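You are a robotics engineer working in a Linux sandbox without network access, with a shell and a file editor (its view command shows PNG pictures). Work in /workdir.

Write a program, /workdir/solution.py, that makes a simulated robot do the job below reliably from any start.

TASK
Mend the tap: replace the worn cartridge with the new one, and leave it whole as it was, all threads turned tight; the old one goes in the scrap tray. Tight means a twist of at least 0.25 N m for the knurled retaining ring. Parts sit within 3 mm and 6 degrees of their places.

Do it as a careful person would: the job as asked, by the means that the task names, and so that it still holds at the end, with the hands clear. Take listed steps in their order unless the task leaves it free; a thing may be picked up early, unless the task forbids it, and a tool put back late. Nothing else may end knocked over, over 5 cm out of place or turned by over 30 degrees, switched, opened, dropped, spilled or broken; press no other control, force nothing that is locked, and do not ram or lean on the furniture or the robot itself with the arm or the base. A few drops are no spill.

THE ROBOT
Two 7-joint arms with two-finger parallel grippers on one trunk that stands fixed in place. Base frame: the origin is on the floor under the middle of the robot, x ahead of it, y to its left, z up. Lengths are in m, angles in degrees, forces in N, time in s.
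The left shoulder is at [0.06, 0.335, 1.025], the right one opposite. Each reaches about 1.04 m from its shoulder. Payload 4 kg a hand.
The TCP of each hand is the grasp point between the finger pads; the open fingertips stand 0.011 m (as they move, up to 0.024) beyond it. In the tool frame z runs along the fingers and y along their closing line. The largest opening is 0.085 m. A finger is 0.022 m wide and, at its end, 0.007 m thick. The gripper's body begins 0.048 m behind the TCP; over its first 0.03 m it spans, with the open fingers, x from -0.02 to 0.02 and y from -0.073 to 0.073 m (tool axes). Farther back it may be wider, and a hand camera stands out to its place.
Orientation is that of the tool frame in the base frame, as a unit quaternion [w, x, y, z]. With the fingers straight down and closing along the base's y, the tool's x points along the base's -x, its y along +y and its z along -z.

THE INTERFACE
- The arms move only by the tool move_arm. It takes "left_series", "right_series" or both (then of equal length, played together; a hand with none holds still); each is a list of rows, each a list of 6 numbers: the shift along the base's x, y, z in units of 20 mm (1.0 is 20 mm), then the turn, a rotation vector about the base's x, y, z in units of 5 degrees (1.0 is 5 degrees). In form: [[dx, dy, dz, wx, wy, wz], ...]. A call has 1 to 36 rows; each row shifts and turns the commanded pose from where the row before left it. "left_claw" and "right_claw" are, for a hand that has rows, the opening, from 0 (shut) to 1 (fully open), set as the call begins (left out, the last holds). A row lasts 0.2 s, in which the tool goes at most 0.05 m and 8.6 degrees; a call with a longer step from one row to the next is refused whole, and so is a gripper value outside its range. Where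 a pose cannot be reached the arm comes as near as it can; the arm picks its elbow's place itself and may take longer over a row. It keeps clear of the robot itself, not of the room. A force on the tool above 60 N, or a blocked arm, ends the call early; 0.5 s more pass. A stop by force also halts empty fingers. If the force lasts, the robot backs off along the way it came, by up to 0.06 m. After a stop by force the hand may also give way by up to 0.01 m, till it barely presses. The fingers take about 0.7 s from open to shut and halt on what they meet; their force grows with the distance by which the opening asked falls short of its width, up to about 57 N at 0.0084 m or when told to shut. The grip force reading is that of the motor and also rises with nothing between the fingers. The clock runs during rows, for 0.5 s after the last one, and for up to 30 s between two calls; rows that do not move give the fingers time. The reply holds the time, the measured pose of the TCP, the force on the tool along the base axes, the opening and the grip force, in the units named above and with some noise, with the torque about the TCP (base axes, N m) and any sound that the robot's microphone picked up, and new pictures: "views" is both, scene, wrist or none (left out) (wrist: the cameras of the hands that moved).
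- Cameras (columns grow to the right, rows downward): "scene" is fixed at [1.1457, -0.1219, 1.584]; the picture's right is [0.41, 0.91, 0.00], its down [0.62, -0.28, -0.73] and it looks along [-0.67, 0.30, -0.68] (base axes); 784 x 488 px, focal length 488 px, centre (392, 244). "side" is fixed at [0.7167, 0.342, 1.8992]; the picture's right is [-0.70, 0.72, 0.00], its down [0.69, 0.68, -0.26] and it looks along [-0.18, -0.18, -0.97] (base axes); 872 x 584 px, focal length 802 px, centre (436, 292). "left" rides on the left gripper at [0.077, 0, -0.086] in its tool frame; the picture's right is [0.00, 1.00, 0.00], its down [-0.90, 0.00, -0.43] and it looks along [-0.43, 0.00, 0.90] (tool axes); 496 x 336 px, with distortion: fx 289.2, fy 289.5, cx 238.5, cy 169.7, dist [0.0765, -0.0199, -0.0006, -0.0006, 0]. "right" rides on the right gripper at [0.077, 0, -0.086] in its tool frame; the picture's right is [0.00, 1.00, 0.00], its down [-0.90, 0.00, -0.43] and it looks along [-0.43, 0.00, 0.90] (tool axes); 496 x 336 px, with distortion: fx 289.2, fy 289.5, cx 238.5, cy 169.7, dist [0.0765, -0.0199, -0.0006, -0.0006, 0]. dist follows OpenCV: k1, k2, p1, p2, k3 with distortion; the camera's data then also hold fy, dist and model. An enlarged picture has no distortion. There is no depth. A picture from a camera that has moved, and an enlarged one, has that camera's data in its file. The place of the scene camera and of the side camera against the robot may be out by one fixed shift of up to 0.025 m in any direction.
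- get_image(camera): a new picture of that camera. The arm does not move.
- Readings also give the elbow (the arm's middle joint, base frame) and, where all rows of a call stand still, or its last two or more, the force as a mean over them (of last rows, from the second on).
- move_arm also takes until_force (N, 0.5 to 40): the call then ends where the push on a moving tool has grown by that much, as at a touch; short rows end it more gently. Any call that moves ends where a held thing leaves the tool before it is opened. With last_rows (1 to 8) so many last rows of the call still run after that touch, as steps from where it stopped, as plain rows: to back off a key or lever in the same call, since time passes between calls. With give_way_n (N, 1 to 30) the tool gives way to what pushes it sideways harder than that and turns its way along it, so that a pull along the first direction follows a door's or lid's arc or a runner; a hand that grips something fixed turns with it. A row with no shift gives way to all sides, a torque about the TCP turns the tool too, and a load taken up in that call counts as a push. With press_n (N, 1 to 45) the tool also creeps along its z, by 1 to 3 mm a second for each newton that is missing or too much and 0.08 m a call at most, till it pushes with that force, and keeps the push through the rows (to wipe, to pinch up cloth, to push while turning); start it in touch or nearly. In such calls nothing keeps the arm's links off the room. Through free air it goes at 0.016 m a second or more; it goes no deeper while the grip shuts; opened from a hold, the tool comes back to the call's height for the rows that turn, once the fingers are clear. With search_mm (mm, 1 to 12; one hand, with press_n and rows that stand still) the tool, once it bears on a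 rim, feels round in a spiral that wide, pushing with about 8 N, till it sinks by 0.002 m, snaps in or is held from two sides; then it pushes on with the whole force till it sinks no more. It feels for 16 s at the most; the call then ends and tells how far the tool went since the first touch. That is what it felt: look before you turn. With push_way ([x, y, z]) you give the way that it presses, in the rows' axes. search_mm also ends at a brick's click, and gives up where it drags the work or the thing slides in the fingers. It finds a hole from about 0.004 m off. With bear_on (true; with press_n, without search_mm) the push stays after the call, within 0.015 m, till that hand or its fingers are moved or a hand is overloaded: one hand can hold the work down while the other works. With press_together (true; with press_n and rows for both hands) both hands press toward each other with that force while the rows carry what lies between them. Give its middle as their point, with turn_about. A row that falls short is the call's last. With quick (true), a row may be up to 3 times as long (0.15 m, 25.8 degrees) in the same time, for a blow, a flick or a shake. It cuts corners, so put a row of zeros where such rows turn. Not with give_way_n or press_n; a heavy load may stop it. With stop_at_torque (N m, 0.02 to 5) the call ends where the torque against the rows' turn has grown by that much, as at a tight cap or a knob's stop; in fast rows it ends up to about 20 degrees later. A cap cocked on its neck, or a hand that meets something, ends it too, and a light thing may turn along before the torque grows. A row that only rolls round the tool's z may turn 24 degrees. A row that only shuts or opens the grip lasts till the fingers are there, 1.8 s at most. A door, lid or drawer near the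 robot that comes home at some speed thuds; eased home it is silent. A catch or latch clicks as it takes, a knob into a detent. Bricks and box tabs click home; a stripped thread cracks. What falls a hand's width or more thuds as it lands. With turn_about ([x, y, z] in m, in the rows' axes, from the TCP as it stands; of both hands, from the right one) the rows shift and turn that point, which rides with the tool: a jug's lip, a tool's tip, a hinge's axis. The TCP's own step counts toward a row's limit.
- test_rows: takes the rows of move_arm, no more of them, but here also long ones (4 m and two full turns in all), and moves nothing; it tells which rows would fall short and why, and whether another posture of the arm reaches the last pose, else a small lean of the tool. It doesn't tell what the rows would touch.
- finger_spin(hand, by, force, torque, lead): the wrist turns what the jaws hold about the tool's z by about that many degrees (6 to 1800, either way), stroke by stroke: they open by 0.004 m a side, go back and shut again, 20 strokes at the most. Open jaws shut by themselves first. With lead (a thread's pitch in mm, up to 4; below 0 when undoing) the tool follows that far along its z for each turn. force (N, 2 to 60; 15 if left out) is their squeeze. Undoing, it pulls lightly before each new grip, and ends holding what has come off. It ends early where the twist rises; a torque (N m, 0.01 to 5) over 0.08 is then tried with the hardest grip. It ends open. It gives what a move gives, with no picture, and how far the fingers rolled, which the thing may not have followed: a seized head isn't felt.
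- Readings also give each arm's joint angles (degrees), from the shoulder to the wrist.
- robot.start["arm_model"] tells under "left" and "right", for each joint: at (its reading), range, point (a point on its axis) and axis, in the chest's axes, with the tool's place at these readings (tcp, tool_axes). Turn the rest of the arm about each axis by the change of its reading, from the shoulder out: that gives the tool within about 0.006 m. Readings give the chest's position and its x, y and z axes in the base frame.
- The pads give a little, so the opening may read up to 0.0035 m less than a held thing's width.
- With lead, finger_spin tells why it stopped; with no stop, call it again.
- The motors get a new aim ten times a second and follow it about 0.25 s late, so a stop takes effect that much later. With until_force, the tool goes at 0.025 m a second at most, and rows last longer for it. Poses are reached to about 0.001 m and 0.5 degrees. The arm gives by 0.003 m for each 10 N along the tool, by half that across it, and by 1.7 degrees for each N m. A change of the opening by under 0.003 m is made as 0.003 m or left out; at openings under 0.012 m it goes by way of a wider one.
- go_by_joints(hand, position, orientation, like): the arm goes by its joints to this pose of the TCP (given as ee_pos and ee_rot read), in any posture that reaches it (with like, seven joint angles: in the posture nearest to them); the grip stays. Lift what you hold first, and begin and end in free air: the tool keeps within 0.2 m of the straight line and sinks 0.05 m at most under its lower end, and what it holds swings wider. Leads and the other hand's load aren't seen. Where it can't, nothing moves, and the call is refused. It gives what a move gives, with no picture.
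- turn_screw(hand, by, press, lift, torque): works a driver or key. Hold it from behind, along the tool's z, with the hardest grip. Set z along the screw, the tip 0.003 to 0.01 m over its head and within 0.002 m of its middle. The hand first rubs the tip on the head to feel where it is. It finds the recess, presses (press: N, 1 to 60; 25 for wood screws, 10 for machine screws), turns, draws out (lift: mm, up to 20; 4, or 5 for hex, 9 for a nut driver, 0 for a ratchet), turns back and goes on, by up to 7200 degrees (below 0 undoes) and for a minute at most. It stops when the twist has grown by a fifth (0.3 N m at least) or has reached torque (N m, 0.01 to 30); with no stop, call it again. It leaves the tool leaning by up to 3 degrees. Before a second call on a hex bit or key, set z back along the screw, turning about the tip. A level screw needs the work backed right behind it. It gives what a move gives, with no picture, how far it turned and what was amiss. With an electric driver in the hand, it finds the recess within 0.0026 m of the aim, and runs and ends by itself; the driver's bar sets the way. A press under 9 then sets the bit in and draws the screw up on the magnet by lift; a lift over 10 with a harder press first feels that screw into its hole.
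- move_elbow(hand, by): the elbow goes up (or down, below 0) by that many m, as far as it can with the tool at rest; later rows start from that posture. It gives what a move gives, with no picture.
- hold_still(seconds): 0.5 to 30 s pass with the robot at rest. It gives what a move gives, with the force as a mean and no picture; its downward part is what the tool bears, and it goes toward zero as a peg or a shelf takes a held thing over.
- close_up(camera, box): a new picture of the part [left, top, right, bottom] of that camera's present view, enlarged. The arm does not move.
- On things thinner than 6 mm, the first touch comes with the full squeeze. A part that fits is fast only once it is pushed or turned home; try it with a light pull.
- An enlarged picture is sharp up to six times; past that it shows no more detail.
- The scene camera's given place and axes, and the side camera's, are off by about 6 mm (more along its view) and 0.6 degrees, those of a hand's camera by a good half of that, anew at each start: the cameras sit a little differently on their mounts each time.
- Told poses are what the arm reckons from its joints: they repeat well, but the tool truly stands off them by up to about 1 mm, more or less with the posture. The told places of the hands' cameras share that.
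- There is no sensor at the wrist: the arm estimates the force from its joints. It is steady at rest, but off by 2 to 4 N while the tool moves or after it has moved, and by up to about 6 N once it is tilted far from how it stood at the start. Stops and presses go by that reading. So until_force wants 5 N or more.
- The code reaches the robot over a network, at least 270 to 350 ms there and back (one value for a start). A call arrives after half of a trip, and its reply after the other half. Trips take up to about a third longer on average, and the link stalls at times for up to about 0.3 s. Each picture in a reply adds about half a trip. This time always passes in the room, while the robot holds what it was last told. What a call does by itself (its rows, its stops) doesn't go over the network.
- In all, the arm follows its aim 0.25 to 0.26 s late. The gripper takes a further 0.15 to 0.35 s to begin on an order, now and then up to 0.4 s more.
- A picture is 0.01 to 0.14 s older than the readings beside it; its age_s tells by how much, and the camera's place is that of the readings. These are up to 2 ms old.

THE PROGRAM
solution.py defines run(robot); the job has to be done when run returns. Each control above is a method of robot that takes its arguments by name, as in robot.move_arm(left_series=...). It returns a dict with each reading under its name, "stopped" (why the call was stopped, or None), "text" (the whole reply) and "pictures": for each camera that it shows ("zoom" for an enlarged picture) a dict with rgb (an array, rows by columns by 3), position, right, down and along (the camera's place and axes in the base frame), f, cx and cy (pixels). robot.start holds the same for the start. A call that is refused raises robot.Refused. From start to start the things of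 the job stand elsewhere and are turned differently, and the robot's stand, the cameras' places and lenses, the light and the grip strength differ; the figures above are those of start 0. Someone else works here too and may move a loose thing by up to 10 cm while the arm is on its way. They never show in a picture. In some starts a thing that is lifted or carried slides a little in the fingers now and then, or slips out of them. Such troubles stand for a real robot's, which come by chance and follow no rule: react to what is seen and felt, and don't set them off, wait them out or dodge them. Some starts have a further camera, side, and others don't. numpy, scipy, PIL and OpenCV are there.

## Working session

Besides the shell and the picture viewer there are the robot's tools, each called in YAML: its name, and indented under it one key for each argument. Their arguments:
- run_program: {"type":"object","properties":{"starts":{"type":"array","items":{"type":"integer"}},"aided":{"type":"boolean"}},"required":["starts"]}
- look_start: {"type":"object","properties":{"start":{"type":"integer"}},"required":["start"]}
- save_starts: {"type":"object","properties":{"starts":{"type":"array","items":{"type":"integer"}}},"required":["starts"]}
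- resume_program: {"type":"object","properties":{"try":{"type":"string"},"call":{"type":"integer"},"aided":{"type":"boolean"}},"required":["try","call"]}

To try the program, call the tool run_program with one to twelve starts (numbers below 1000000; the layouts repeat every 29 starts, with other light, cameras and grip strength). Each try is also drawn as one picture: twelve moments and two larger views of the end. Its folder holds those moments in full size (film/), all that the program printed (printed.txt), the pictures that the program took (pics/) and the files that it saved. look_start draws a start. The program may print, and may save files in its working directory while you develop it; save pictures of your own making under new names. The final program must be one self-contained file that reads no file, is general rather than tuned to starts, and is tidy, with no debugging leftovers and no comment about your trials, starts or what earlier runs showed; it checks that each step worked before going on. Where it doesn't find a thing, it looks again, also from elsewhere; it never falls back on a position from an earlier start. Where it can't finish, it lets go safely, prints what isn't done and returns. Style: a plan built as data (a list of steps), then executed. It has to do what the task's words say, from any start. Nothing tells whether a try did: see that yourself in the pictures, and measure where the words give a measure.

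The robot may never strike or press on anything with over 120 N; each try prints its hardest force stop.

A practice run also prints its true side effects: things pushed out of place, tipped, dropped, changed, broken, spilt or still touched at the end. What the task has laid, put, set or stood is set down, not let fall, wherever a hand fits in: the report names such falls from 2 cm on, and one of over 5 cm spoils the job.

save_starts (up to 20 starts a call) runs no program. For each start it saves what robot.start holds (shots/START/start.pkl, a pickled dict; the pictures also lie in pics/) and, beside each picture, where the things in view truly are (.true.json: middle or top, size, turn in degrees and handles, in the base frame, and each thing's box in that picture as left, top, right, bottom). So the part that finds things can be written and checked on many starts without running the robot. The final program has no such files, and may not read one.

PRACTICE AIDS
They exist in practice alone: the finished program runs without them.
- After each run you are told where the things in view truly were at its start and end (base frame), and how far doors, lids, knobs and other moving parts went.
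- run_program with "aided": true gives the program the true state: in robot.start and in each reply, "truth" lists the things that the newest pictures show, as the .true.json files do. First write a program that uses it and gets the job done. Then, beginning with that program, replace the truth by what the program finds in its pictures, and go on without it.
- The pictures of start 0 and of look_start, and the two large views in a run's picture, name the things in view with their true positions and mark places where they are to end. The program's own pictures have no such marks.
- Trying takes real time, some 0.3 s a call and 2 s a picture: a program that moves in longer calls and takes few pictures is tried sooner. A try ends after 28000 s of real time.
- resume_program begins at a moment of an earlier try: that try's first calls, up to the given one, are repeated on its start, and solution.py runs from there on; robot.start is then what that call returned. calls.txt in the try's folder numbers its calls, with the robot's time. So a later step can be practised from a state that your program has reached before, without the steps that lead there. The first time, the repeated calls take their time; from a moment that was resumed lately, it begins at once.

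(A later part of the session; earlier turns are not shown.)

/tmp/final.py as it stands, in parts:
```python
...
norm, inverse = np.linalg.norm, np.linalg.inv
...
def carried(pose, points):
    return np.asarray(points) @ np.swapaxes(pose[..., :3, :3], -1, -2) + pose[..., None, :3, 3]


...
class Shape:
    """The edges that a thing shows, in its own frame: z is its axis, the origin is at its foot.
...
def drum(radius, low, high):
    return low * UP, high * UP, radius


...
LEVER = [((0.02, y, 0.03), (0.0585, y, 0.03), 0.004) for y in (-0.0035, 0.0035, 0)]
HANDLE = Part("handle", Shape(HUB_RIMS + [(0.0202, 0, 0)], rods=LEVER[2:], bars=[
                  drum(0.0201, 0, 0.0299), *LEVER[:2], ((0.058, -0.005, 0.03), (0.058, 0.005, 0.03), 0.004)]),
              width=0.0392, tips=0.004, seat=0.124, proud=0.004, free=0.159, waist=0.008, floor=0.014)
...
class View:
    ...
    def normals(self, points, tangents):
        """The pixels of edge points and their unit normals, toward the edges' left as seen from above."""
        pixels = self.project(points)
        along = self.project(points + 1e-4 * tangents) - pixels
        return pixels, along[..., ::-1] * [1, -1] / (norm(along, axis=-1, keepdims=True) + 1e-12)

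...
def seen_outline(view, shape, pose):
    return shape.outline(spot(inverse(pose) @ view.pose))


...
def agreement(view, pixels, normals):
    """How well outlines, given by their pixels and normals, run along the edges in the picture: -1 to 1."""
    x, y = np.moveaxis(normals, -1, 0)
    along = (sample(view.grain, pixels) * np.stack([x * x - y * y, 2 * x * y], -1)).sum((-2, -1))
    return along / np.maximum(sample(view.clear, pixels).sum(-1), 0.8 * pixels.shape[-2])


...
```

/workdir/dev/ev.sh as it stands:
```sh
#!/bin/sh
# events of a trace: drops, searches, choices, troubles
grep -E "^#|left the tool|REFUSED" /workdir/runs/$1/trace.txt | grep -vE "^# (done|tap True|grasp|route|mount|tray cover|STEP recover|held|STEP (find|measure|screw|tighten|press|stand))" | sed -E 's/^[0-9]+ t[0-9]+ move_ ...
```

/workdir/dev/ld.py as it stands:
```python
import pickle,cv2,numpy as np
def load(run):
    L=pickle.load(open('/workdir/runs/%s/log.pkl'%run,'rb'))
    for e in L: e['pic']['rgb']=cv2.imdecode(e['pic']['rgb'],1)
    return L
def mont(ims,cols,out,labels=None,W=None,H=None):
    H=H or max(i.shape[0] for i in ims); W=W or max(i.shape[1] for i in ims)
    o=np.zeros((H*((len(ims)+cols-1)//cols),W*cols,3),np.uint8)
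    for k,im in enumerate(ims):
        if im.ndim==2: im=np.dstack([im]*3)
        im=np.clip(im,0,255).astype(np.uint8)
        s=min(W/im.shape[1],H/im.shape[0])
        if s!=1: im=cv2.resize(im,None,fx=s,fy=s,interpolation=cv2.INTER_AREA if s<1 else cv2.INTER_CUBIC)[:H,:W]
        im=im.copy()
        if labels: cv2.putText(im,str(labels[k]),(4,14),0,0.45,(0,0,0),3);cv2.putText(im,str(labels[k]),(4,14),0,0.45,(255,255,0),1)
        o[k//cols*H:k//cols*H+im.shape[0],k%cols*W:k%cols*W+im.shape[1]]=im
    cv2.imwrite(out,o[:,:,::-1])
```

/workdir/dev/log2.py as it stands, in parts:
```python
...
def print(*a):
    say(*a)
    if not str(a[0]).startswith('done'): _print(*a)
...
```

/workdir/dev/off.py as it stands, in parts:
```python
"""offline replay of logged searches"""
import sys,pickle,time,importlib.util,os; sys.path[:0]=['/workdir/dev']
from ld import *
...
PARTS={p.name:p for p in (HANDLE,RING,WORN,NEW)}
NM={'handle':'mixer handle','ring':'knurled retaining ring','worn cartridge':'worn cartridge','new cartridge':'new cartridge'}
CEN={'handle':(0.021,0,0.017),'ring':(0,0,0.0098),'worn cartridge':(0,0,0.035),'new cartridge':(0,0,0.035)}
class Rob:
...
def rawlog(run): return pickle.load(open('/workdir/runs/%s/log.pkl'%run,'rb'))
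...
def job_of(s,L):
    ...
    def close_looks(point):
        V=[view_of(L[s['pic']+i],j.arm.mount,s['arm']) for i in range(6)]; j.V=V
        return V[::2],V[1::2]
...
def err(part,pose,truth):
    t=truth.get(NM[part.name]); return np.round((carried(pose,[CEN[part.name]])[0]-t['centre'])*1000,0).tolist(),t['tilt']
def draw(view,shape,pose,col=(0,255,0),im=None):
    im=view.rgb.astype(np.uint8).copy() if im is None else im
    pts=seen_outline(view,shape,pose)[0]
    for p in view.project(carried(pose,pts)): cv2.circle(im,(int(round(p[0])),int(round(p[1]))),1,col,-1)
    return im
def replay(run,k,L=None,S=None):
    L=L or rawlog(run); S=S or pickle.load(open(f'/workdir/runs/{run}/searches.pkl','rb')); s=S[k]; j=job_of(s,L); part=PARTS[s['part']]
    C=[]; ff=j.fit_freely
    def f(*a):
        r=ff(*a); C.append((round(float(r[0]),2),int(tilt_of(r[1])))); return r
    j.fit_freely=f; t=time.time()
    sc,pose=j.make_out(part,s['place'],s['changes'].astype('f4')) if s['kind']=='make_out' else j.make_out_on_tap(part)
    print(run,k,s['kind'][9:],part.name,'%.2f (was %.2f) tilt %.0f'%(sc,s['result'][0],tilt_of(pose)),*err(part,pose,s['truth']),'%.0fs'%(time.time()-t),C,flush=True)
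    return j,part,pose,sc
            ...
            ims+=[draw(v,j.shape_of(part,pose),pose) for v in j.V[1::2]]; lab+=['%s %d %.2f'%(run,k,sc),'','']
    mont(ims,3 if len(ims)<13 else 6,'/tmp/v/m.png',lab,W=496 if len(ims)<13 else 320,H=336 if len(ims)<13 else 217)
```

```bash
cd /workdir && sh dev/ev.sh 032_start45 150 | grep -vE "^(pin|find) .*true tilt 0|^STEP|^make_out.* 0\.[0-2][0-9] [0-9]+s" | cut -c1-135; grep -n "^# tap True" runs/032_start40/trace.txt | awk '{print $1,$4,$5,$6,$7}' | uniq -f1 | head -20
```

```text
place handle [-0.153, 0.056, 0.025] tilt 0 inland 0.090 reach 0.49 room 0.059 crowd 0.006
SLIP [0.6462, 0.0172, 1.0389]
pull the handle off: it slipped out of the fingers
make_out handle at [-0.1, -0.135] 0.68 37s tilt 161.7 err [-0.4, 0.8, -1.4] true tilt 162 yaw err -1.2 [(0.68, 161), (0.42, 19), (0.41,
choice handle [-0.116, -0.148, 0.016] twist 27 lean 6 crowd 0.038
pin  handle [0.72] tilt 162.0 err [-0.1, 0.9, -2.4] true tilt 162 yaw err 0.1 
place handle [-0.153, 0.056, 0.009] tilt 180 inland 0.090 reach 0.49 room 0.059 crowd 0.002
find handle [0.77] tilt 179.7 err [0.0, 1.2, -3.9] true tilt 180 yaw err 0.4 
find handle [0.74] tilt 179.8 err [-0.6, 1.3, -4.2] true tilt 180 yaw err -0.9 
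choice handle [-0.151, 0.058, 0.006] twist 89 lean 50 crowd 0.036
pin  handle [0.86] tilt 178.5 err [0.9, 1.9, -4.3] true tilt 180 yaw err 0.2 
place handle [-0.153, 0.056, 0.02] tilt 90 inland 0.090 reach 0.49 room 0.059 crowd 0.072
find handle [0.62] tilt 88.8 err [-0.3, 0.4, 1.0] true tilt 90 yaw err 0.6 
find handle [0.68] tilt 87.4 err [0.1, 0.1, 1.5] true tilt 90 yaw err 1.8 
choice handle [-0.149, 0.053, 0.019] twist -93 lean -30 crowd 0.020
pin  handle [0.71] tilt 89.7 err [0.1, 0.4, -1.1] true tilt 90 yaw err -0.3 
place handle [-0.153, 0.056, 0.018] tilt 90 inland 0.090 reach 0.49 room 0.059 crowd 0.015
SLIP [0.457, 0.0781, 0.9357]
pull the handle off: it slipped out of the fingers
make_out handle at [-0.136, 0.073] 0.55 33s tilt 88.9 err [-1.6, 1.6, -5.4] true tilt 90 yaw err -0.8 [(0.55, 88), (0.37, 93), (0.28, 1
make_out handle at [-0.143, 0.024] 0.32 38s tilt 119.5 err [16.8, 2.9, -9.1] true tilt 90 yaw err 124.1 [(0.32, 86), (0.32, 119), (0.22
choice handle [-0.142, 0.055, 0.012] twist 79 lean 50 crowd 0.031
pin  handle [0.62] tilt 89.8 err [-0.9, 1.7, -5.3] true tilt 90 yaw err -0.2 
pull the handle off: the fingers met something on their way to the handle
find handle [0.68] tilt 86.7 err [-1.7, 1.2, -7.1] true tilt 90 yaw err 1.1 
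choice handle [-0.141, 0.056, 0.011] twist -98 lean -30 crowd 0.034
pin  handle [0.73] tilt 89.7 err [-0.3, 1.1, -4.9] true tilt 90 yaw err 0.2 
place handle [-0.153, 0.056, 0.018] tilt 90 inland 0.090 reach 0.49 room 0.059 crowd 0.017
find handle [0.49] None 
make_out handle at [-0.16, 0.078] 0.59 31s tilt 90.3 err [-0.2, 0.9, -2.2] true tilt 90 yaw err 0.9 [(0.59, 90), (0.37, 93), (0.29, 101
make_out handle at [-0.136, 0.034] 0.35 38s tilt 98.8 err [13.8, 2.2, -16.6] true tilt 90 yaw err 153.5 [(0.35, 98), (0.3, 63), (0.23, 
make_out handle at [-0.011, -0.13] 0.31 39s tilt 91.6 err [252.4, -37.3, -15.7] true tilt 90 yaw err 53.9 [(0.31, 91), (0.25, 77), (0.2
find handle [0.68] tilt 93.9 err [-0.9, 2.0, -5.5] true tilt 90 yaw err 0.2 
choice handle [-0.151, 0.058, 0.011] twist -63 lean -10 crowd 0.001
pin  handle [0.66] tilt 89.8 err [-0.4, 0.8, -5.3] true tilt 90 yaw err 0.1 
place handle [-0.153, 0.056, 0.018] tilt 90 inland 0.090 reach 0.49 room 0.059 crowd 0.000
pull the handle off: the handle does not come to rest at the right height
place handle tilt 90 inland 0.104 reach 0.69 room 0.065 crowd 0.000
pull the handle off: the handle does not come to rest at the right height
place handle [-0.22, -0.102, 0.018] tilt 90 inland 0.147 reach 0.64 room 0.042 crowd 0.003
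find handle [0.49] None 
make_out handle at [-0.209, -0.091] 0.44 30s tilt 86.3 err [-2.8, 1.4, -5.0] true tilt 90 yaw err -2.5 [(0.44, 86), (0.35, 162), (0.28,
make_out handle at [-0.089, -0.143] 0.33 32s tilt 104.2 err [133.4, 62.4, -14.3] true tilt 90 yaw err 118.1 [(0.34, 104), (0.32, 106), 
make_out handle at [-0.039, -0.136] 0.30 32s tilt 78.7 err [132.6, 106.7, 13.3] true tilt 90 yaw err -66.3 [(0.31, 81), (0.3, 78), (0.3
choice handle [-0.223, -0.1, 0.013] twist -125 lean -30 crowd 0.036
pin  handle [0.76] tilt 89.7 err [-0.1, 1.2, -4.4] true tilt 90 yaw err 0.3 
place handle [-0.209, -0.091, 0.017] tilt 90 inland 0.160 reach 0.63 room 0.040 crowd 0.020
find handle [0.57] tilt 90.3 err [-0.8, 1.2, -2.4] true tilt 90 yaw err -0.5 
find handle [0.63] tilt 90.5 err [-0.2, 1.5, -3.6] true tilt 90 yaw err 0.2 
choice handle [-0.211, -0.089, 0.014] twist -122 lean -34 crowd 0.047
pin  handle [0.85] tilt 89.8 err [0.4, 1.1, -2.8] true tilt 90 yaw err -0.6 
place handle tilt 0 inland 0.092 reach 0.63 room 0.044 crowd 0.096
place ring [-0.198, -0.102, 0.009] tilt 0 inland 0.168 reach 0.64 room 0.046 crowd 0.008
DROP at [0.646, 0.062, 1.037]
unscrew the ring: dropped on purpose
make_out_on_tap ring at  0.34 21s tilt 25.0 err [-91.8, 113.5, 103.5] true tilt 169 [(0.34, 5), (0.34, 24), (0.32, 24)]
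make_out ring at [-0.023, -0.144] 0.71 32s tilt 170.8 err [-0.5, 0.6, -2.0] true tilt 169 [(0.71, 170), (0.51, 4), (0.37, 21)]
choice ring [-0.007, -0.147, 0.015] twist 60 lean 50 crowd 0.034
pin  ring [0.79] tilt 169.7 err [-0.5, 0.6, -0.3] true tilt 169 
place ring [-0.209, -0.091, 0.025] tilt 90 inland 0.160 reach 0.63 room 0.040 crowd 0.065
find ring [0.27] None 
make_out ring at [-0.219, -0.078] 0.71 32s tilt 90.1 err [-0.4, 0.5, -2.5] true tilt 90 [(0.71, 90), (0.33, 102), (0.32, 147)]
find ring [0.66] tilt 89.8 err [0.3, -0.4, -1.5] true tilt 90 
choice ring [-0.215, -0.078, 0.025] twist -78 lean 22 crowd 0.043
pin  ring [0.64] tilt 85.1 err [-2.0, 3.7, 0.6] true tilt 90 
place ring [-0.209, -0.091, 0.025] tilt 90 inland 0.160 reach 0.63 room 0.040 crowd 0.014
find ring [0.54] None 
make_out ring at [-0.211, -0.095] 0.64 29s tilt 88.5 err [-0.4, 1.0, -2.0] true tilt 90 [(0.64, 88), (0.33, 145), (0.28, 20)]
find ring [0.53] None 
make_out ring at [-0.211, -0.095] 0.66 29s tilt 88.5 err [-0.3, 0.9, -2.1] true tilt 90 [(0.66, 88), (0.32, 145), (0.29, 23)]
choice ring [-0.207, -0.094, 0.025] twist -120 lean -34 crowd 0.045
pin  ring [0.86] tilt 90.4 err [-0.3, 0.6, -2.0] true tilt 90 
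place ring [-0.221, -0.102, 0.009] tilt 0 inland 0.147 reach 0.64 room 0.041 crowd 0.074
choice new [-0.125, -0.052, 0.032] twist -60 lean 0 crowd 0.030
choice ring [-0.221, -0.102, 0.009] twist 0 lean 0 crowd 0.002
DROP at [0.528, -0.104, 0.932]
set the ring on: dropped on purpose
make_out ring at [-0.221, -0.102] 0.80 29s tilt 0.5 err [-0.8, 0.9, -1.7] true tilt 0 [(0.8, 0), (0.45, 178)]
choice ring [-0.222, -0.102, 0.008] twist 0 lean 0 crowd 0.002
the ring holds a twist of 0.48 N m
choice handle [0.167, 0.056, 0.025] twist 2 lean 24 crowd 0.022
DROP at [0.754, 0.12, 1.04]
set the handle on: dropped on purpose
make_out handle at [-0.052, -0.155] 0.37 27s tilt 89.9 err [-1.2, -4.7, -3.4] true tilt 90 yaw err -1.1 [(0.37, 89), (0.33, 161), (0.28
make_out handle at [-0.096, -0.179] 0.36 29s tilt 93.5 err [-6.1, -12.0, -19.2] true tilt 90 yaw err 169.0 [(0.36, 93), (0.31, 84), (0.
make_out handle at [-0.021, -0.194] 0.41 31s tilt 86.3 err [61.3, 49.2, -13.1] true tilt 90 yaw err 167.7 [(0.41, 86), (0.34, 87), (0.3
choice handle [0.01, -0.19, 0.005] twist -26 lean 14 crowd 0.094
pin  handle [0.47] tilt 89.8 err [57.4, 45.4, -13.5] true tilt 90 yaw err 170.1 
set the handle on: the fingers met something on their way to the handle
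find handle [0.35] None 
make_out handle at [-0.057, -0.163] 0.39 27s tilt 93.2 err [-4.5, -10.1, -20.9] true tilt 90 yaw err 168.2 [(0.39, 93), (0.35, 99), (0.
make_out handle at [-0.104, -0.182] 0.32 34s tilt 168.0 err [-15.3, -19.5, 0.9] true tilt 90 yaw err -8.2 [(0.32, 99), (0.32, 73), (0.3
make_out handle at [-0.019, -0.195] 0.33 38s tilt 87.5 err [35.9, 32.5, 6.0] true tilt 90 yaw err -179.0 [(0.33, 87), (0.29, 93), (0.28
choice handle [-0.078, -0.171, -0.004] twist -11 lean 54 crowd 0.093
pin  handle [0.24] None 
set the handle on: the handle is no longer where it was seen
find handle [0.56] tilt 89.3 err [-4.9, -13.0, -20.6] true tilt 90 yaw err -177.4 
choice handle [-0.08, -0.173, -0.003] twist -11 lean 14 crowd 0.023
set the handle on: the fingers met something on their way behind the handle
find handle [0.49] None 
make_out handle at [-0.073, -0.173] 0.41 31s tilt 97.9 err [-5.2, -16.9, -13.3] true tilt 90 yaw err 138.4 [(0.41, 97), (0.35, 84), (0.
make_out handle at [-0.026, -0.191] 0.39 40s tilt 87.3 err [4.9, -1.5, -7.3] true tilt 90 yaw err 3.0 [(0.39, 87), (0.33, 93), (0.32, 1
make_out handle at [-0.121, -0.187] 0.35 41s tilt 100.5 err [-3.3, -16.8, -14.5] true tilt 90 yaw err 150.5 [(0.35, 100), (0.31, 85), (
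choice handle [-0.083, -0.175, 0.003] twist -13 lean 14 crowd 0.020
set the handle on: the fingers met something on their way behind the handle
find handle [0.4] None 
make_out handle at [-0.074, -0.174] 0.49 29s tilt 89.9 err [2.3, -1.7, -0.6] true tilt 90 yaw err 0.0 [(0.49, 89), (0.39, 98), (0.29, 1
make_out handle at [-0.038, -0.14] 0.32 33s tilt 149.4 err [0.5, 8.0, 17.5] true tilt 90 yaw err -6.8 [(0.32, 149), (0.28, 85), (0.28, 
make_out handle at [-0.028, -0.193] 0.39 33s tilt 87.0 err [3.7, -2.6, -2.4] true tilt 90 yaw err 2.7 [(0.39, 86), (0.34, 87), (0.31, 1
make_out handle at [-0.122, -0.189] 0.31 35s tilt 108.6 err [-13.3, -26.7, -16.9] true tilt 90 yaw err 106.2 [(0.31, 108), (0.29, 85), 
choice handle [-0.067, -0.186, 0.017] twist -15 lean 30 crowd 0.086
SHOVED handle
make_out handle at [-0.053, -0.164] 0.43 28s tilt 94.0 err [29.0, 28.1, 10.6] true tilt 90 yaw err 177.1 [(0.43, 94), (0.31, 128), (0.3
make_out handle at [-0.101, -0.179] 0.34 31s tilt 72.7 err [9.6, -7.9, -9.0] true tilt 90 yaw err 163.5 [(0.34, 72), (0.32, 109), (0.3,
make_out handle at [-0.015, -0.197] 0.37 32s tilt 86.1 err [56.7, 45.0, -19.2] true tilt 90 yaw err 159.4 [(0.37, 86), (0.29, 120), (0.
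choice handle [-0.024, -0.184, 0.027] twist -14 lean 30 crowd 0.082
pin  handle [0.41] None 
set the handle on: the handle is no longer where it was seen
find handle [0.43] None 
make_out handle at [-0.055, -0.163] 0.47 30s tilt 89.4 err [2.9, -1.8, -3.1] true tilt 90 yaw err 0.0 [(0.47, 89), (0.35, 90), (0.3, 13
make_out handle at [-0.101, -0.182] 0.33 37s tilt 108.5 err [2.8, -13.0, -19.6] true tilt 90 yaw err 123.9 [(0.33, 108), (0.31, 79), (0
make_out handle at [-0.018, -0.197] 0.35 40s tilt 86.3 err [49.3, 39.3, -19.5] true tilt 90 yaw err 111.7 [(0.35, 86), (0.32, 87), (0.2
choice handle [-0.063, -0.187, 0.014] twist -13 lean 10 crowd 0.092
pin  handle [0.35] None 
set the handle on: the handle is no longer where it was seen
not done: set the handle on; press the handle home; take the hands clear
45:# [0.5951, 0.1698, 0.9587] 90.2
155:# [0.6027, 0.1624, 0.9587] 84.8
226:# [0.6033, 0.1615, 0.9587] 84.6
287:# [0.6044, 0.161, 0.9587] 84.6
479:# [0.6031, 0.1615, 0.9587] 84.6
489:# [0.6035, 0.1615, 0.9587] 84.6
567:# [0.6037, 0.1613, 0.9587] 84.6
577:# [0.6034, 0.1616, 0.9587] 84.7
584:# [0.6035, 0.1616, 0.9587] 84.7
600:# [0.6033, 0.1615, 0.9587] 84.6
622:# [0.6028, 0.1613, 0.9587] 84.2
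647:# [0.6029, 0.1613, 0.9587] 84.2
657:# [0.6029, 0.1616, 0.9587] 84.2
664:# [0.603, 0.1615, 0.9587] 84.2
692:# [0.6029, 0.161, 0.9587] 84.2
```

```bash
cd /workdir && python - <<'EOF'
import sys,pickle; sys.path[:0]=['/workdir/dev']
from ld import *
ims=[];lab=[]
for run in ('032_start35','032_start39','032_start42','032_start45'):
    S=pickle.load(open(f'runs/{run}/searches.pkl','rb')); L=pickle.load(open(f'runs/{run}/log.pkl','rb')); seen=[]
    for k,s in enumerate(S):
        if s['part']!='handle' or s['kind']!='make_out': continue
        t=s['truth']['mixer handle']
        if np.linalg.norm(np.array(t['centre'][:2])-s['place'][:2])>0.04 or any(np.linalg.norm(np.subtract(t['centre'],c))<0.004 for c in seen): continue
        seen.append(t['centre']); print(run,k,t['centre'],t['tilt'],t['yaw'],t.get('size'))
        if 45<t['tilt']<135 and len(ims)<15:
            for i in (1,3,5): ims.append(cv2.imdecode(L[s['pic']+i]['pic']['rgb'],1)); lab.append('%s %d'%(run,k))
mont(ims,3,'/tmp/v/m.png',lab,W=496,H=336)
EOF
```

```text
032_start35 0 [0.574, 0.373, 0.87] 90 79.0 [0.082, 0.04, 0.034]
032_start39 0 [0.545, -0.251, 0.879] 180 4.0 [0.082, 0.04, 0.034]
032_start39 1 [0.52, 0.149, 0.866] 90 -133.0 [0.082, 0.04, 0.034]
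032_start39 13 [0.531, -0.041, 0.866] 90 94.0 [0.082, 0.04, 0.034]
032_start42 0 [0.559, -0.44, 0.89] 128 37.0 [0.082, 0.04, 0.034]
032_start42 1 [0.573, 0.097, 0.891] 88 131.0 [0.082, 0.04, 0.034]
032_start42 9 [0.662, -0.383, 0.891] 88 146.0 [0.082, 0.04, 0.034]
032_start45 0 [0.632, -0.061, 0.874] 162 85.0 [0.082, 0.04, 0.034]
032_start45 1 [0.479, 0.068, 0.866] 90 139.0 [0.082, 0.04, 0.034]
032_start45 5 [0.465, 0.065, 0.866] 90 175.0 [0.082, 0.04, 0.034]
032_start45 9 [0.535, -0.103, 0.866] 90 106.0 [0.082, 0.04, 0.034]
032_start45 19 [0.686, -0.045, 0.866] 90 46.0 [0.082, 0.04, 0.034]
```

View /tmp/v/m.png

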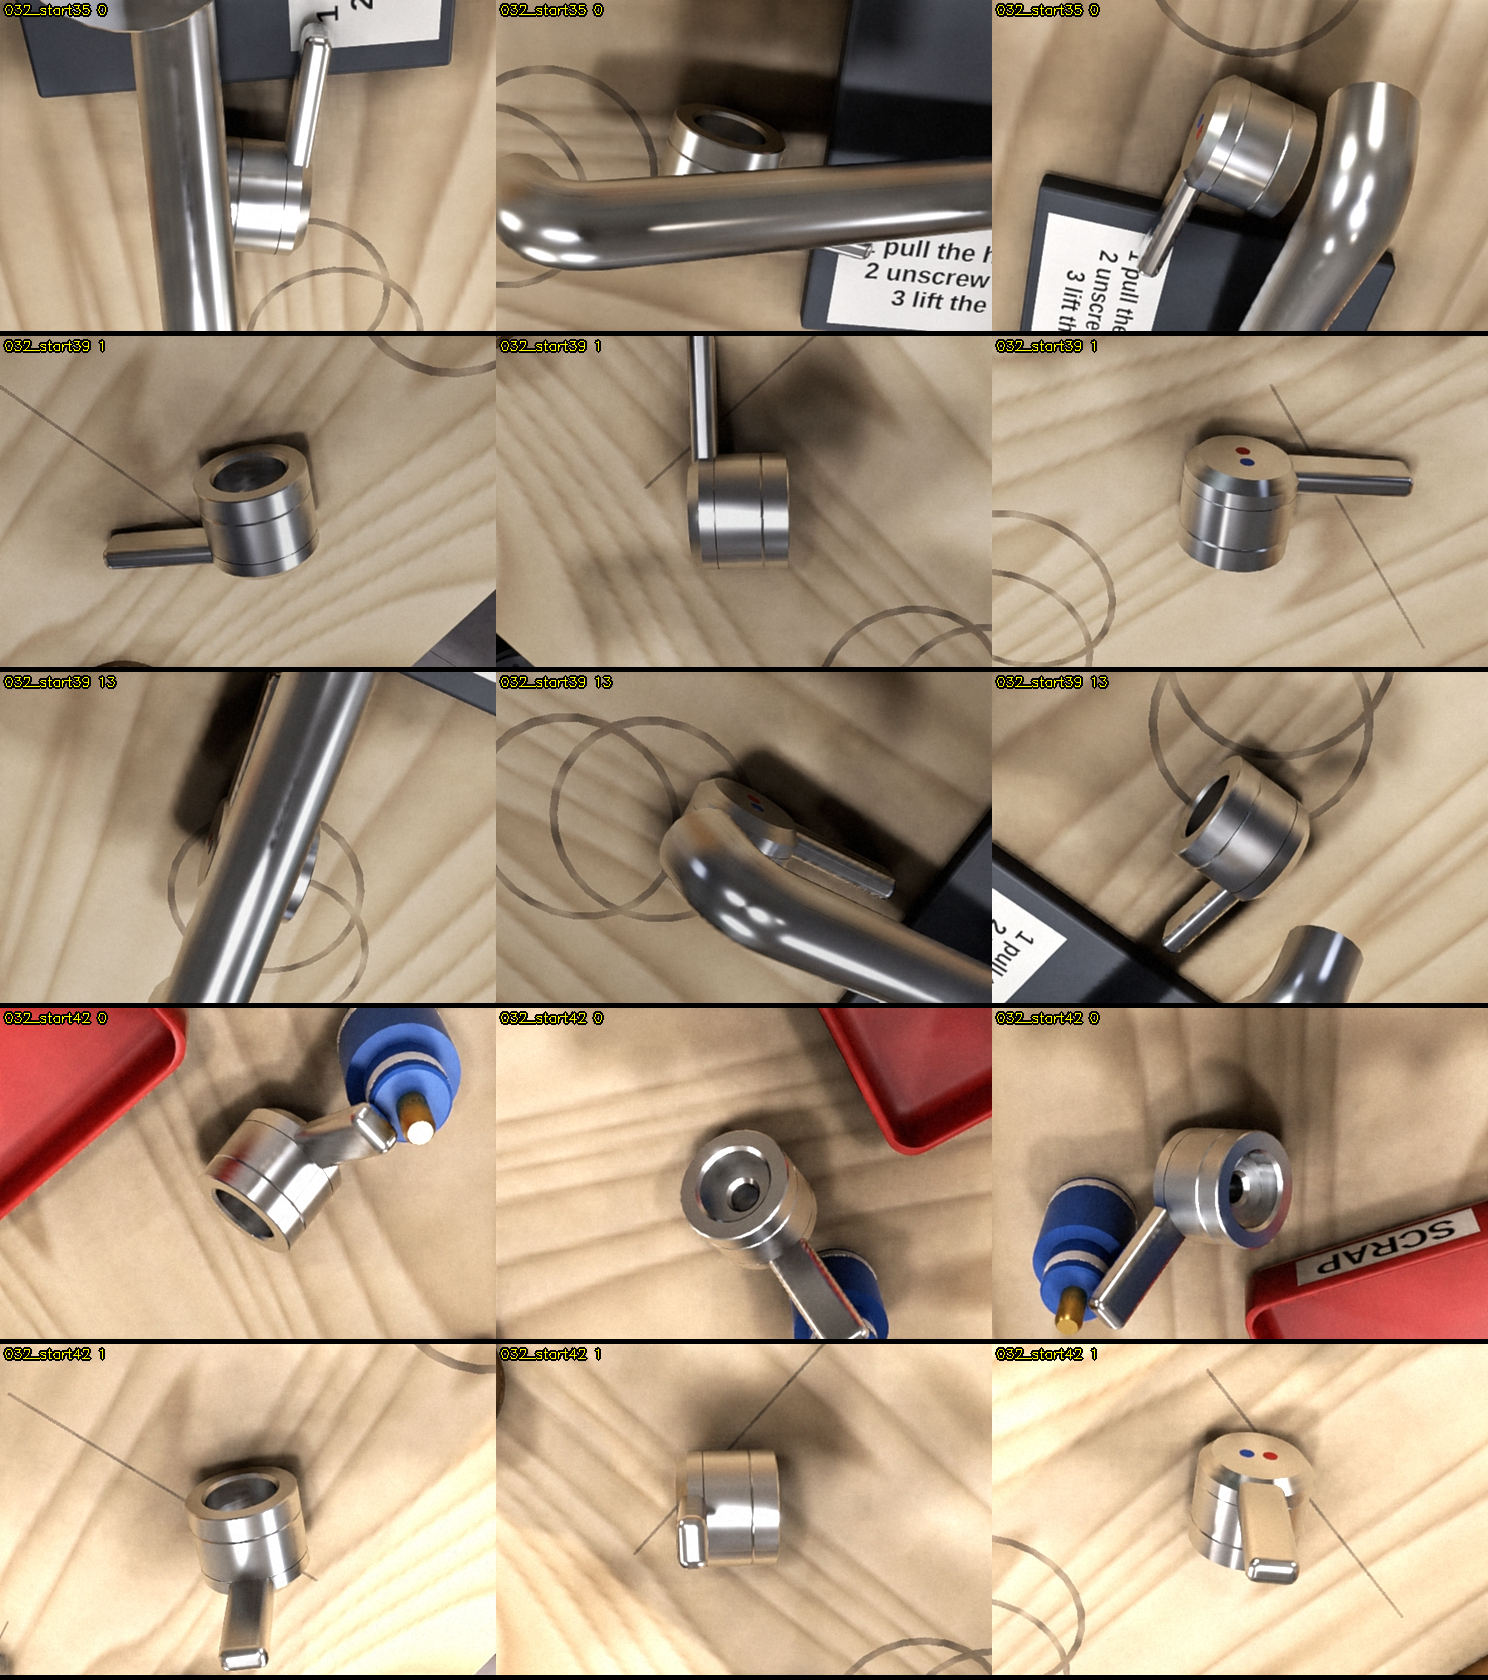

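```bash
cd /workdir && cat > /tmp/c1.py <<'EOF'
import sys; sys.path[:0]=['/workdir/dev']
from off import *
samples=[]
for run,ks in (('032_start39',(0,1)),('032_start42',(0,5,11)),('032_start45',(0,1,5))):
    L=rawlog(run); S=pickle.load(open(f'/workdir/runs/{run}/searches.pkl','rb'))
    for k in ks:
        s=S[k]; j=job_of(s,L); pose=s['result'][1]; V,C=j.close_looks(None)
        print(run,k,'%.2f'%s['result'][0],err(HANDLE,pose,s['truth']))
        samples.append((C,pose))
def rate(rim,sel=None):
    out=[]
    for C,pose in samples:
        sh=Shape([rim],rods=[drum(0.0201,0,0.0299)]+F.LEVER[2:]); tot=n=0
        for v in C:
            p,t,_=seen_outline(v,sh,pose)
            if len(p)<5: continue
            px,nm=v.normals(carried(pose,p),t@pose[:3,:3].T); tot+=agreement(v,px,nm)*len(p); n+=len(p)
        out.append(tot/max(n,1))
    return np.array(out)
np.set_printoptions(precision=2,suppress=True,linewidth=200)
for z in np.arange(-0.002,0.033,0.001): r=rate((0.0202,z,0)); print('z %.4f'%z,r,'%.2f'%r.mean())
for rad in np.arange(0.010,0.0215,0.0005): r=rate((rad,0,0)); print('r %.4f'%rad,r,'%.2f'%r.mean())
ims=[draw(v,HANDLE.shape,pose) for C,pose in samples[:4] for v in C]
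mont(ims,3,'/tmp/v/m.png')
EOF
python /tmp/c1.py
```

```text
032_start39 0 0.64 ([0.0, -1.0, 0.0], 180)
032_start39 1 0.51 ([-1.0, 0.0, -2.0], 90)
032_start42 0 0.62 ([-0.0, -1.0, 0.0], 128)
032_start42 5 0.56 ([-1.0, 1.0, 0.0], 88)
032_start42 11 0.47 ([-0.0, -1.0, 0.0], 88)
032_start45 0 0.68 ([-0.0, 1.0, -1.0], 162)
032_start45 1 0.55 ([-2.0, 2.0, -5.0], 90)
032_start45 5 0.59 ([-0.0, 1.0, -2.0], 90)
z -0.0020 [0.4  0.11 0.22 0.13 0.19 0.38 0.13 0.14] 0.21
z -0.0010 [0.6  0.39 0.41 0.21 0.32 0.43 0.43 0.31] 0.39
z 0.0000 [0.7  0.53 0.64 0.5  0.41 0.64 0.56 0.56] 0.57
z 0.0010 [ 0.57  0.15  0.5  -0.02  0.15  0.62  0.11  0.23] 0.29
z 0.0020 [ 0.38 -0.17  0.29 -0.12 -0.17  0.37 -0.14 -0.01] 0.05
z 0.0030 [ 0.23 -0.18  0.13 -0.14 -0.17  0.23 -0.15 -0.04] -0.01
z 0.0040 [ 0.18 -0.18  0.01 -0.16 -0.16  0.2  -0.15 -0.05] -0.04
z 0.0050 [ 0.18 -0.17  0.   -0.13 -0.15  0.27 -0.15 -0.06] -0.03
z 0.0060 [ 0.21 -0.15  0.02 -0.12 -0.13  0.41 -0.13 -0.06] 0.01
z 0.0070 [ 0.26 -0.07  0.12 -0.09 -0.1   0.58 -0.13 -0.04] 0.07
z 0.0080 [0.32 0.18 0.34 0.26 0.15 0.51 0.21 0.35] 0.29
z 0.0090 [0.31 0.34 0.35 0.26 0.12 0.5  0.21 0.37] 0.31
z 0.0100 [ 0.31  0.11  0.4  -0.02  0.07  0.54  0.08  0.21] 0.21
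z 0.0110 [ 0.18 -0.19  0.28 -0.14 -0.15  0.3  -0.17  0.03] 0.02
z 0.0120 [ 0.08 -0.19  0.08 -0.14 -0.15  0.18 -0.17  0.  ] -0.04
z 0.0130 [ 0.06 -0.18  0.06 -0.14 -0.15  0.15 -0.18  0.01] -0.05
z 0.0140 [ 0.06 -0.16  0.07 -0.14 -0.14  0.14 -0.18  0.  ] -0.04
z 0.0150 [ 0.09 -0.16  0.09 -0.14 -0.13  0.14 -0.16  0.01] -0.03
z 0.0160 [ 0.1  -0.16  0.07 -0.12 -0.13  0.15 -0.17 -0.02] -0.04
z 0.0170 [ 0.1  -0.17  0.07 -0.11 -0.12  0.16 -0.16 -0.01] -0.03
z 0.0180 [ 0.1  -0.19  0.08 -0.11 -0.11  0.15 -0.17 -0.02] -0.03
z 0.0190 [ 0.11 -0.2   0.08 -0.1  -0.08  0.16 -0.18 -0.04] -0.03
z 0.0200 [ 0.14 -0.22  0.09 -0.07 -0.07  0.18 -0.17 -0.03] -0.02
z 0.0210 [ 0.19 -0.22  0.08 -0.07 -0.07  0.2  -0.16 -0.04] -0.01
z 0.0220 [ 0.24 -0.24  0.13 -0.13 -0.01  0.27 -0.17 -0.07] 0.00
z 0.0230 [ 0.24 -0.15  0.21 -0.04  0.03  0.36 -0.15 -0.02] 0.06
z 0.0240 [0.25 0.19 0.35 0.19 0.28 0.31 0.31 0.35] 0.28
z 0.0250 [0.26 0.2  0.32 0.29 0.25 0.28 0.34 0.35] 0.29
z 0.0260 [ 0.22 -0.08  0.1   0.02 -0.01  0.25  0.01 -0.03] 0.06
z 0.0270 [ 0.2  -0.19  0.12 -0.06 -0.03  0.32 -0.13 -0.08] 0.02
z 0.0280 [ 0.33 -0.19  0.2  -0.14 -0.01  0.51 -0.13 -0.1 ] 0.06
z 0.0290 [ 0.37  0.04  0.42  0.07  0.1   0.6  -0.06  0.02] 0.19
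z 0.0300 [0.33 0.48 0.46 0.3  0.24 0.57 0.41 0.39] 0.40
z 0.0310 [0.3  0.2  0.14 0.12 0.11 0.45 0.25 0.08] 0.21
z 0.0320 [ 0.22  0.09  0.09  0.04 -0.01  0.33  0.12  0.07] 0.12
r 0.0100 [0.08 0.06 0.13 0.38 0.52 0.1  0.2  0.28] 0.22
r 0.0105 [0.03 0.13 0.18 0.42 0.57 0.13 0.24 0.32] 0.25
r 0.0110 [0.07 0.29 0.3  0.44 0.59 0.11 0.37 0.34] 0.31
r 0.0115 [0.16 0.33 0.4  0.42 0.61 0.09 0.37 0.4 ] 0.35
r 0.0120 [0.32 0.41 0.45 0.38 0.52 0.3  0.25 0.32] 0.37
r 0.0125 [0.5  0.52 0.44 0.4  0.5  0.69 0.13 0.32] 0.44
r 0.0130 [0.51 0.56 0.33 0.46 0.54 0.6  0.09 0.34] 0.43
r 0.0135 [0.49 0.49 0.47 0.64 0.54 0.31 0.33 0.4 ] 0.46
r 0.0140 [0.64 0.54 0.57 0.75 0.51 0.75 0.56 0.56] 0.61
r 0.0145 [0.57 0.53 0.58 0.6  0.5  0.65 0.61 0.41] 0.56
r 0.0150 [0.28 0.36 0.47 0.33 0.48 0.12 0.46 0.23] 0.34
r 0.0155 [0.03 0.22 0.29 0.25 0.51 0.01 0.32 0.17] 0.23
r 0.0160 [-0.02  0.15  0.18  0.2   0.52  0.    0.17  0.13] 0.17
r 0.0165 [-0.02  0.1   0.14  0.16  0.5   0.    0.07  0.11] 0.13
r 0.0170 [-0.02  0.09  0.13  0.16  0.5   0.    0.03  0.12] 0.13
r 0.0175 [-0.02  0.1   0.14  0.19  0.49  0.    0.02  0.2 ] 0.14
r 0.0180 [-0.01  0.11  0.15  0.29  0.43  0.    0.04  0.28] 0.16
r 0.0185 [0.11 0.12 0.23 0.4  0.4  0.05 0.17 0.39] 0.23
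r 0.0190 [0.48 0.23 0.46 0.54 0.38 0.48 0.44 0.47] 0.44
r 0.0195 [0.72 0.38 0.67 0.66 0.36 0.68 0.64 0.39] 0.56
r 0.0200 [0.74 0.5  0.68 0.55 0.41 0.63 0.6  0.59] 0.59
r 0.0205 [0.57 0.52 0.52 0.39 0.4  0.47 0.5  0.48] 0.48
r 0.0210 [0.2  0.46 0.33 0.17 0.32 0.09 0.33 0.29] 0.27
```

```bash
cd /workdir && ls dev dev/old && wc -l dev/p?.py && cat dev/mk.sh && sh dev/mk.sh final && wc -l solution.py
```

```text
dev:
a1.py
a2.py
e1.py
e2.py
e3.py
e4.py
e5.py
e6.py
ev.sh
kin.py
ld.py
lib.py
lib2.py
log.py
log2.py
m.py
mk.sh
off.py
old
p1.py
p2.py
p3.py
p4.py
resume.txt
rs.py
tr.sh
undef.py
x1.py
x2.py
x3.py

dev/old:
p1.py
p2.py
p2_b.py
p2_before_search.py
p3.py
p3_before_search.py
p4.py
p4_b.py
p4_before_route.py
p4_before_search.py
  122 dev/p1.py
  412 dev/p2.py
  194 dev/p3.py
  960 dev/p4.py
 1688 total
#!/bin/sh
cd /workdir
if [ "$1" = final ]; then cat dev/p1.py dev/p2.py dev/p3.py dev/p4.py > solution.py
else cat dev/p1.py dev/p2.py dev/p3.py dev/p4.py $1 dev/log.py dev/log2.py > solution.py; fi
python -c "import solution"; cat dev/p1.py dev/p2.py dev/p3.py dev/p4.py > /tmp/final.py; python dev/undef.py /tmp/final.py
unused local corners in rectangle
unused local pose in errors
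unused local middle in guesses_from
unused local pad in held_pose
unused local slides in held_pose
unused local yaw in go
unused local way in crowding
unused local closes in make_out_on_tap
unused local shifts in make_out_on_tap
unused local if_new in make_out
unused local shifts in make_out
unused local top in measure_tap
unused local middle in measure_tap
unused globals ['run']
unused methods []
long lines []
1688 solution.py
```

```bash
cd /workdir && cat dev/p1.py
```

```text
"""Mend the tap: strip it, scrap the worn cartridge, fit the new one and build it up again.

The arm nearer to the tap does the work, guided by its hand camera. Things are placed by fitting
their known outlines to the edges in its pictures, and every fit or set-down is ended by touch.
Lengths are in m, angles in degrees, and poses are 4 x 4 matrices in the base frame.
"""
import functools
import itertools
import re
from dataclasses import dataclass, replace

import cv2
import numpy as np
from scipy.optimize import least_squares
from scipy.spatial.transform import Rotation


class Trouble(Exception):
    """A step did not work; it may be tried again."""


class Slip(Trouble):
    """The held part has left the fingers."""


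# ---------------------------------------------------------------- geometry

UP = np.array([0.0, 0.0, 1.0])
FINGERS_DOWN = np.diag([-1.0, 1.0, -1.0])
norm, inverse = np.linalg.norm, np.linalg.inv


def wrap(angle):
    return (angle + 180) % 360 - 180


def heading(angle):
    angle = np.radians(angle)
    return np.stack([np.cos(angle), np.sin(angle), 0 * angle], -1)


def bearing(vector):
    return np.degrees(np.arctan2(vector[..., 1], vector[..., 0]))


def turn(vector):
    return Rotation.from_rotvec(vector, degrees=True).as_matrix()


def turn_between(start, end):
    return Rotation.from_matrix(end @ start.T).as_rotvec(degrees=True)


def frame(position=(0, 0, 0), axes=np.eye(3)):
    position, axes = np.asarray(position, float), np.asarray(axes, float)
    pose = np.zeros(np.broadcast_shapes(position.shape[:-1], axes.shape[:-2]) + (4, 4))
    pose[..., :3, :3], pose[..., :3, 3], pose[..., 3, 3] = axes, position, 1
    return pose


def upright(position, yaw=0.0):
    return frame(position, turn(np.multiply.outer(yaw, UP)))


def nudged(pose, change):
    """The pose, shifted and turned along its own axes by six numbers."""
    return pose @ frame(change[..., :3], turn(change[..., 3:]))


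def shifted(pose, change):
    """The pose, shifted and turned along the base's axes by six numbers."""
    return frame(spot(pose) + change[..., :3], turn(change[..., 3:]) @ pose[:3, :3])


def raised(pose, height):
    return frame(height * UP) @ pose


def spot(pose):
    return pose[:3, 3].copy()


def yaw_of(pose):
    return bearing(pose[:3, 0])


def tilt_of(pose):
    return np.degrees(np.arccos(np.clip(pose[2, 2], -1, 1)))


def is_standing(pose):
    return tilt_of(pose) < 45


def apart(pose, other):
    return norm(spot(pose)[:2] - spot(other)[:2])


def carried(pose, points):
    return np.asarray(points) @ np.swapaxes(pose[..., :3, :3], -1, -2) + pose[..., None, :3, 3]


def point_of(pose, height):
    """The point at a height on a pose's own axis."""
    return spot(pose) + height * pose[:3, 2]


def grid(*ranges):
    return np.stack(np.meshgrid(*ranges, indexing="ij"), -1).reshape(-1, len(ranges)).astype(float)


def span(half, step):
    return np.arange(-round(half / step), round(half / step) + 1) * step


def widened(box, margin):
    return np.add(box, [-margin, margin, -margin, margin])


def inside(points, box):
    x, y = points[..., 0], points[..., 1]
    return (x > box[0]) & (x < box[1]) & (y > box[2]) & (y < box[3])
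```

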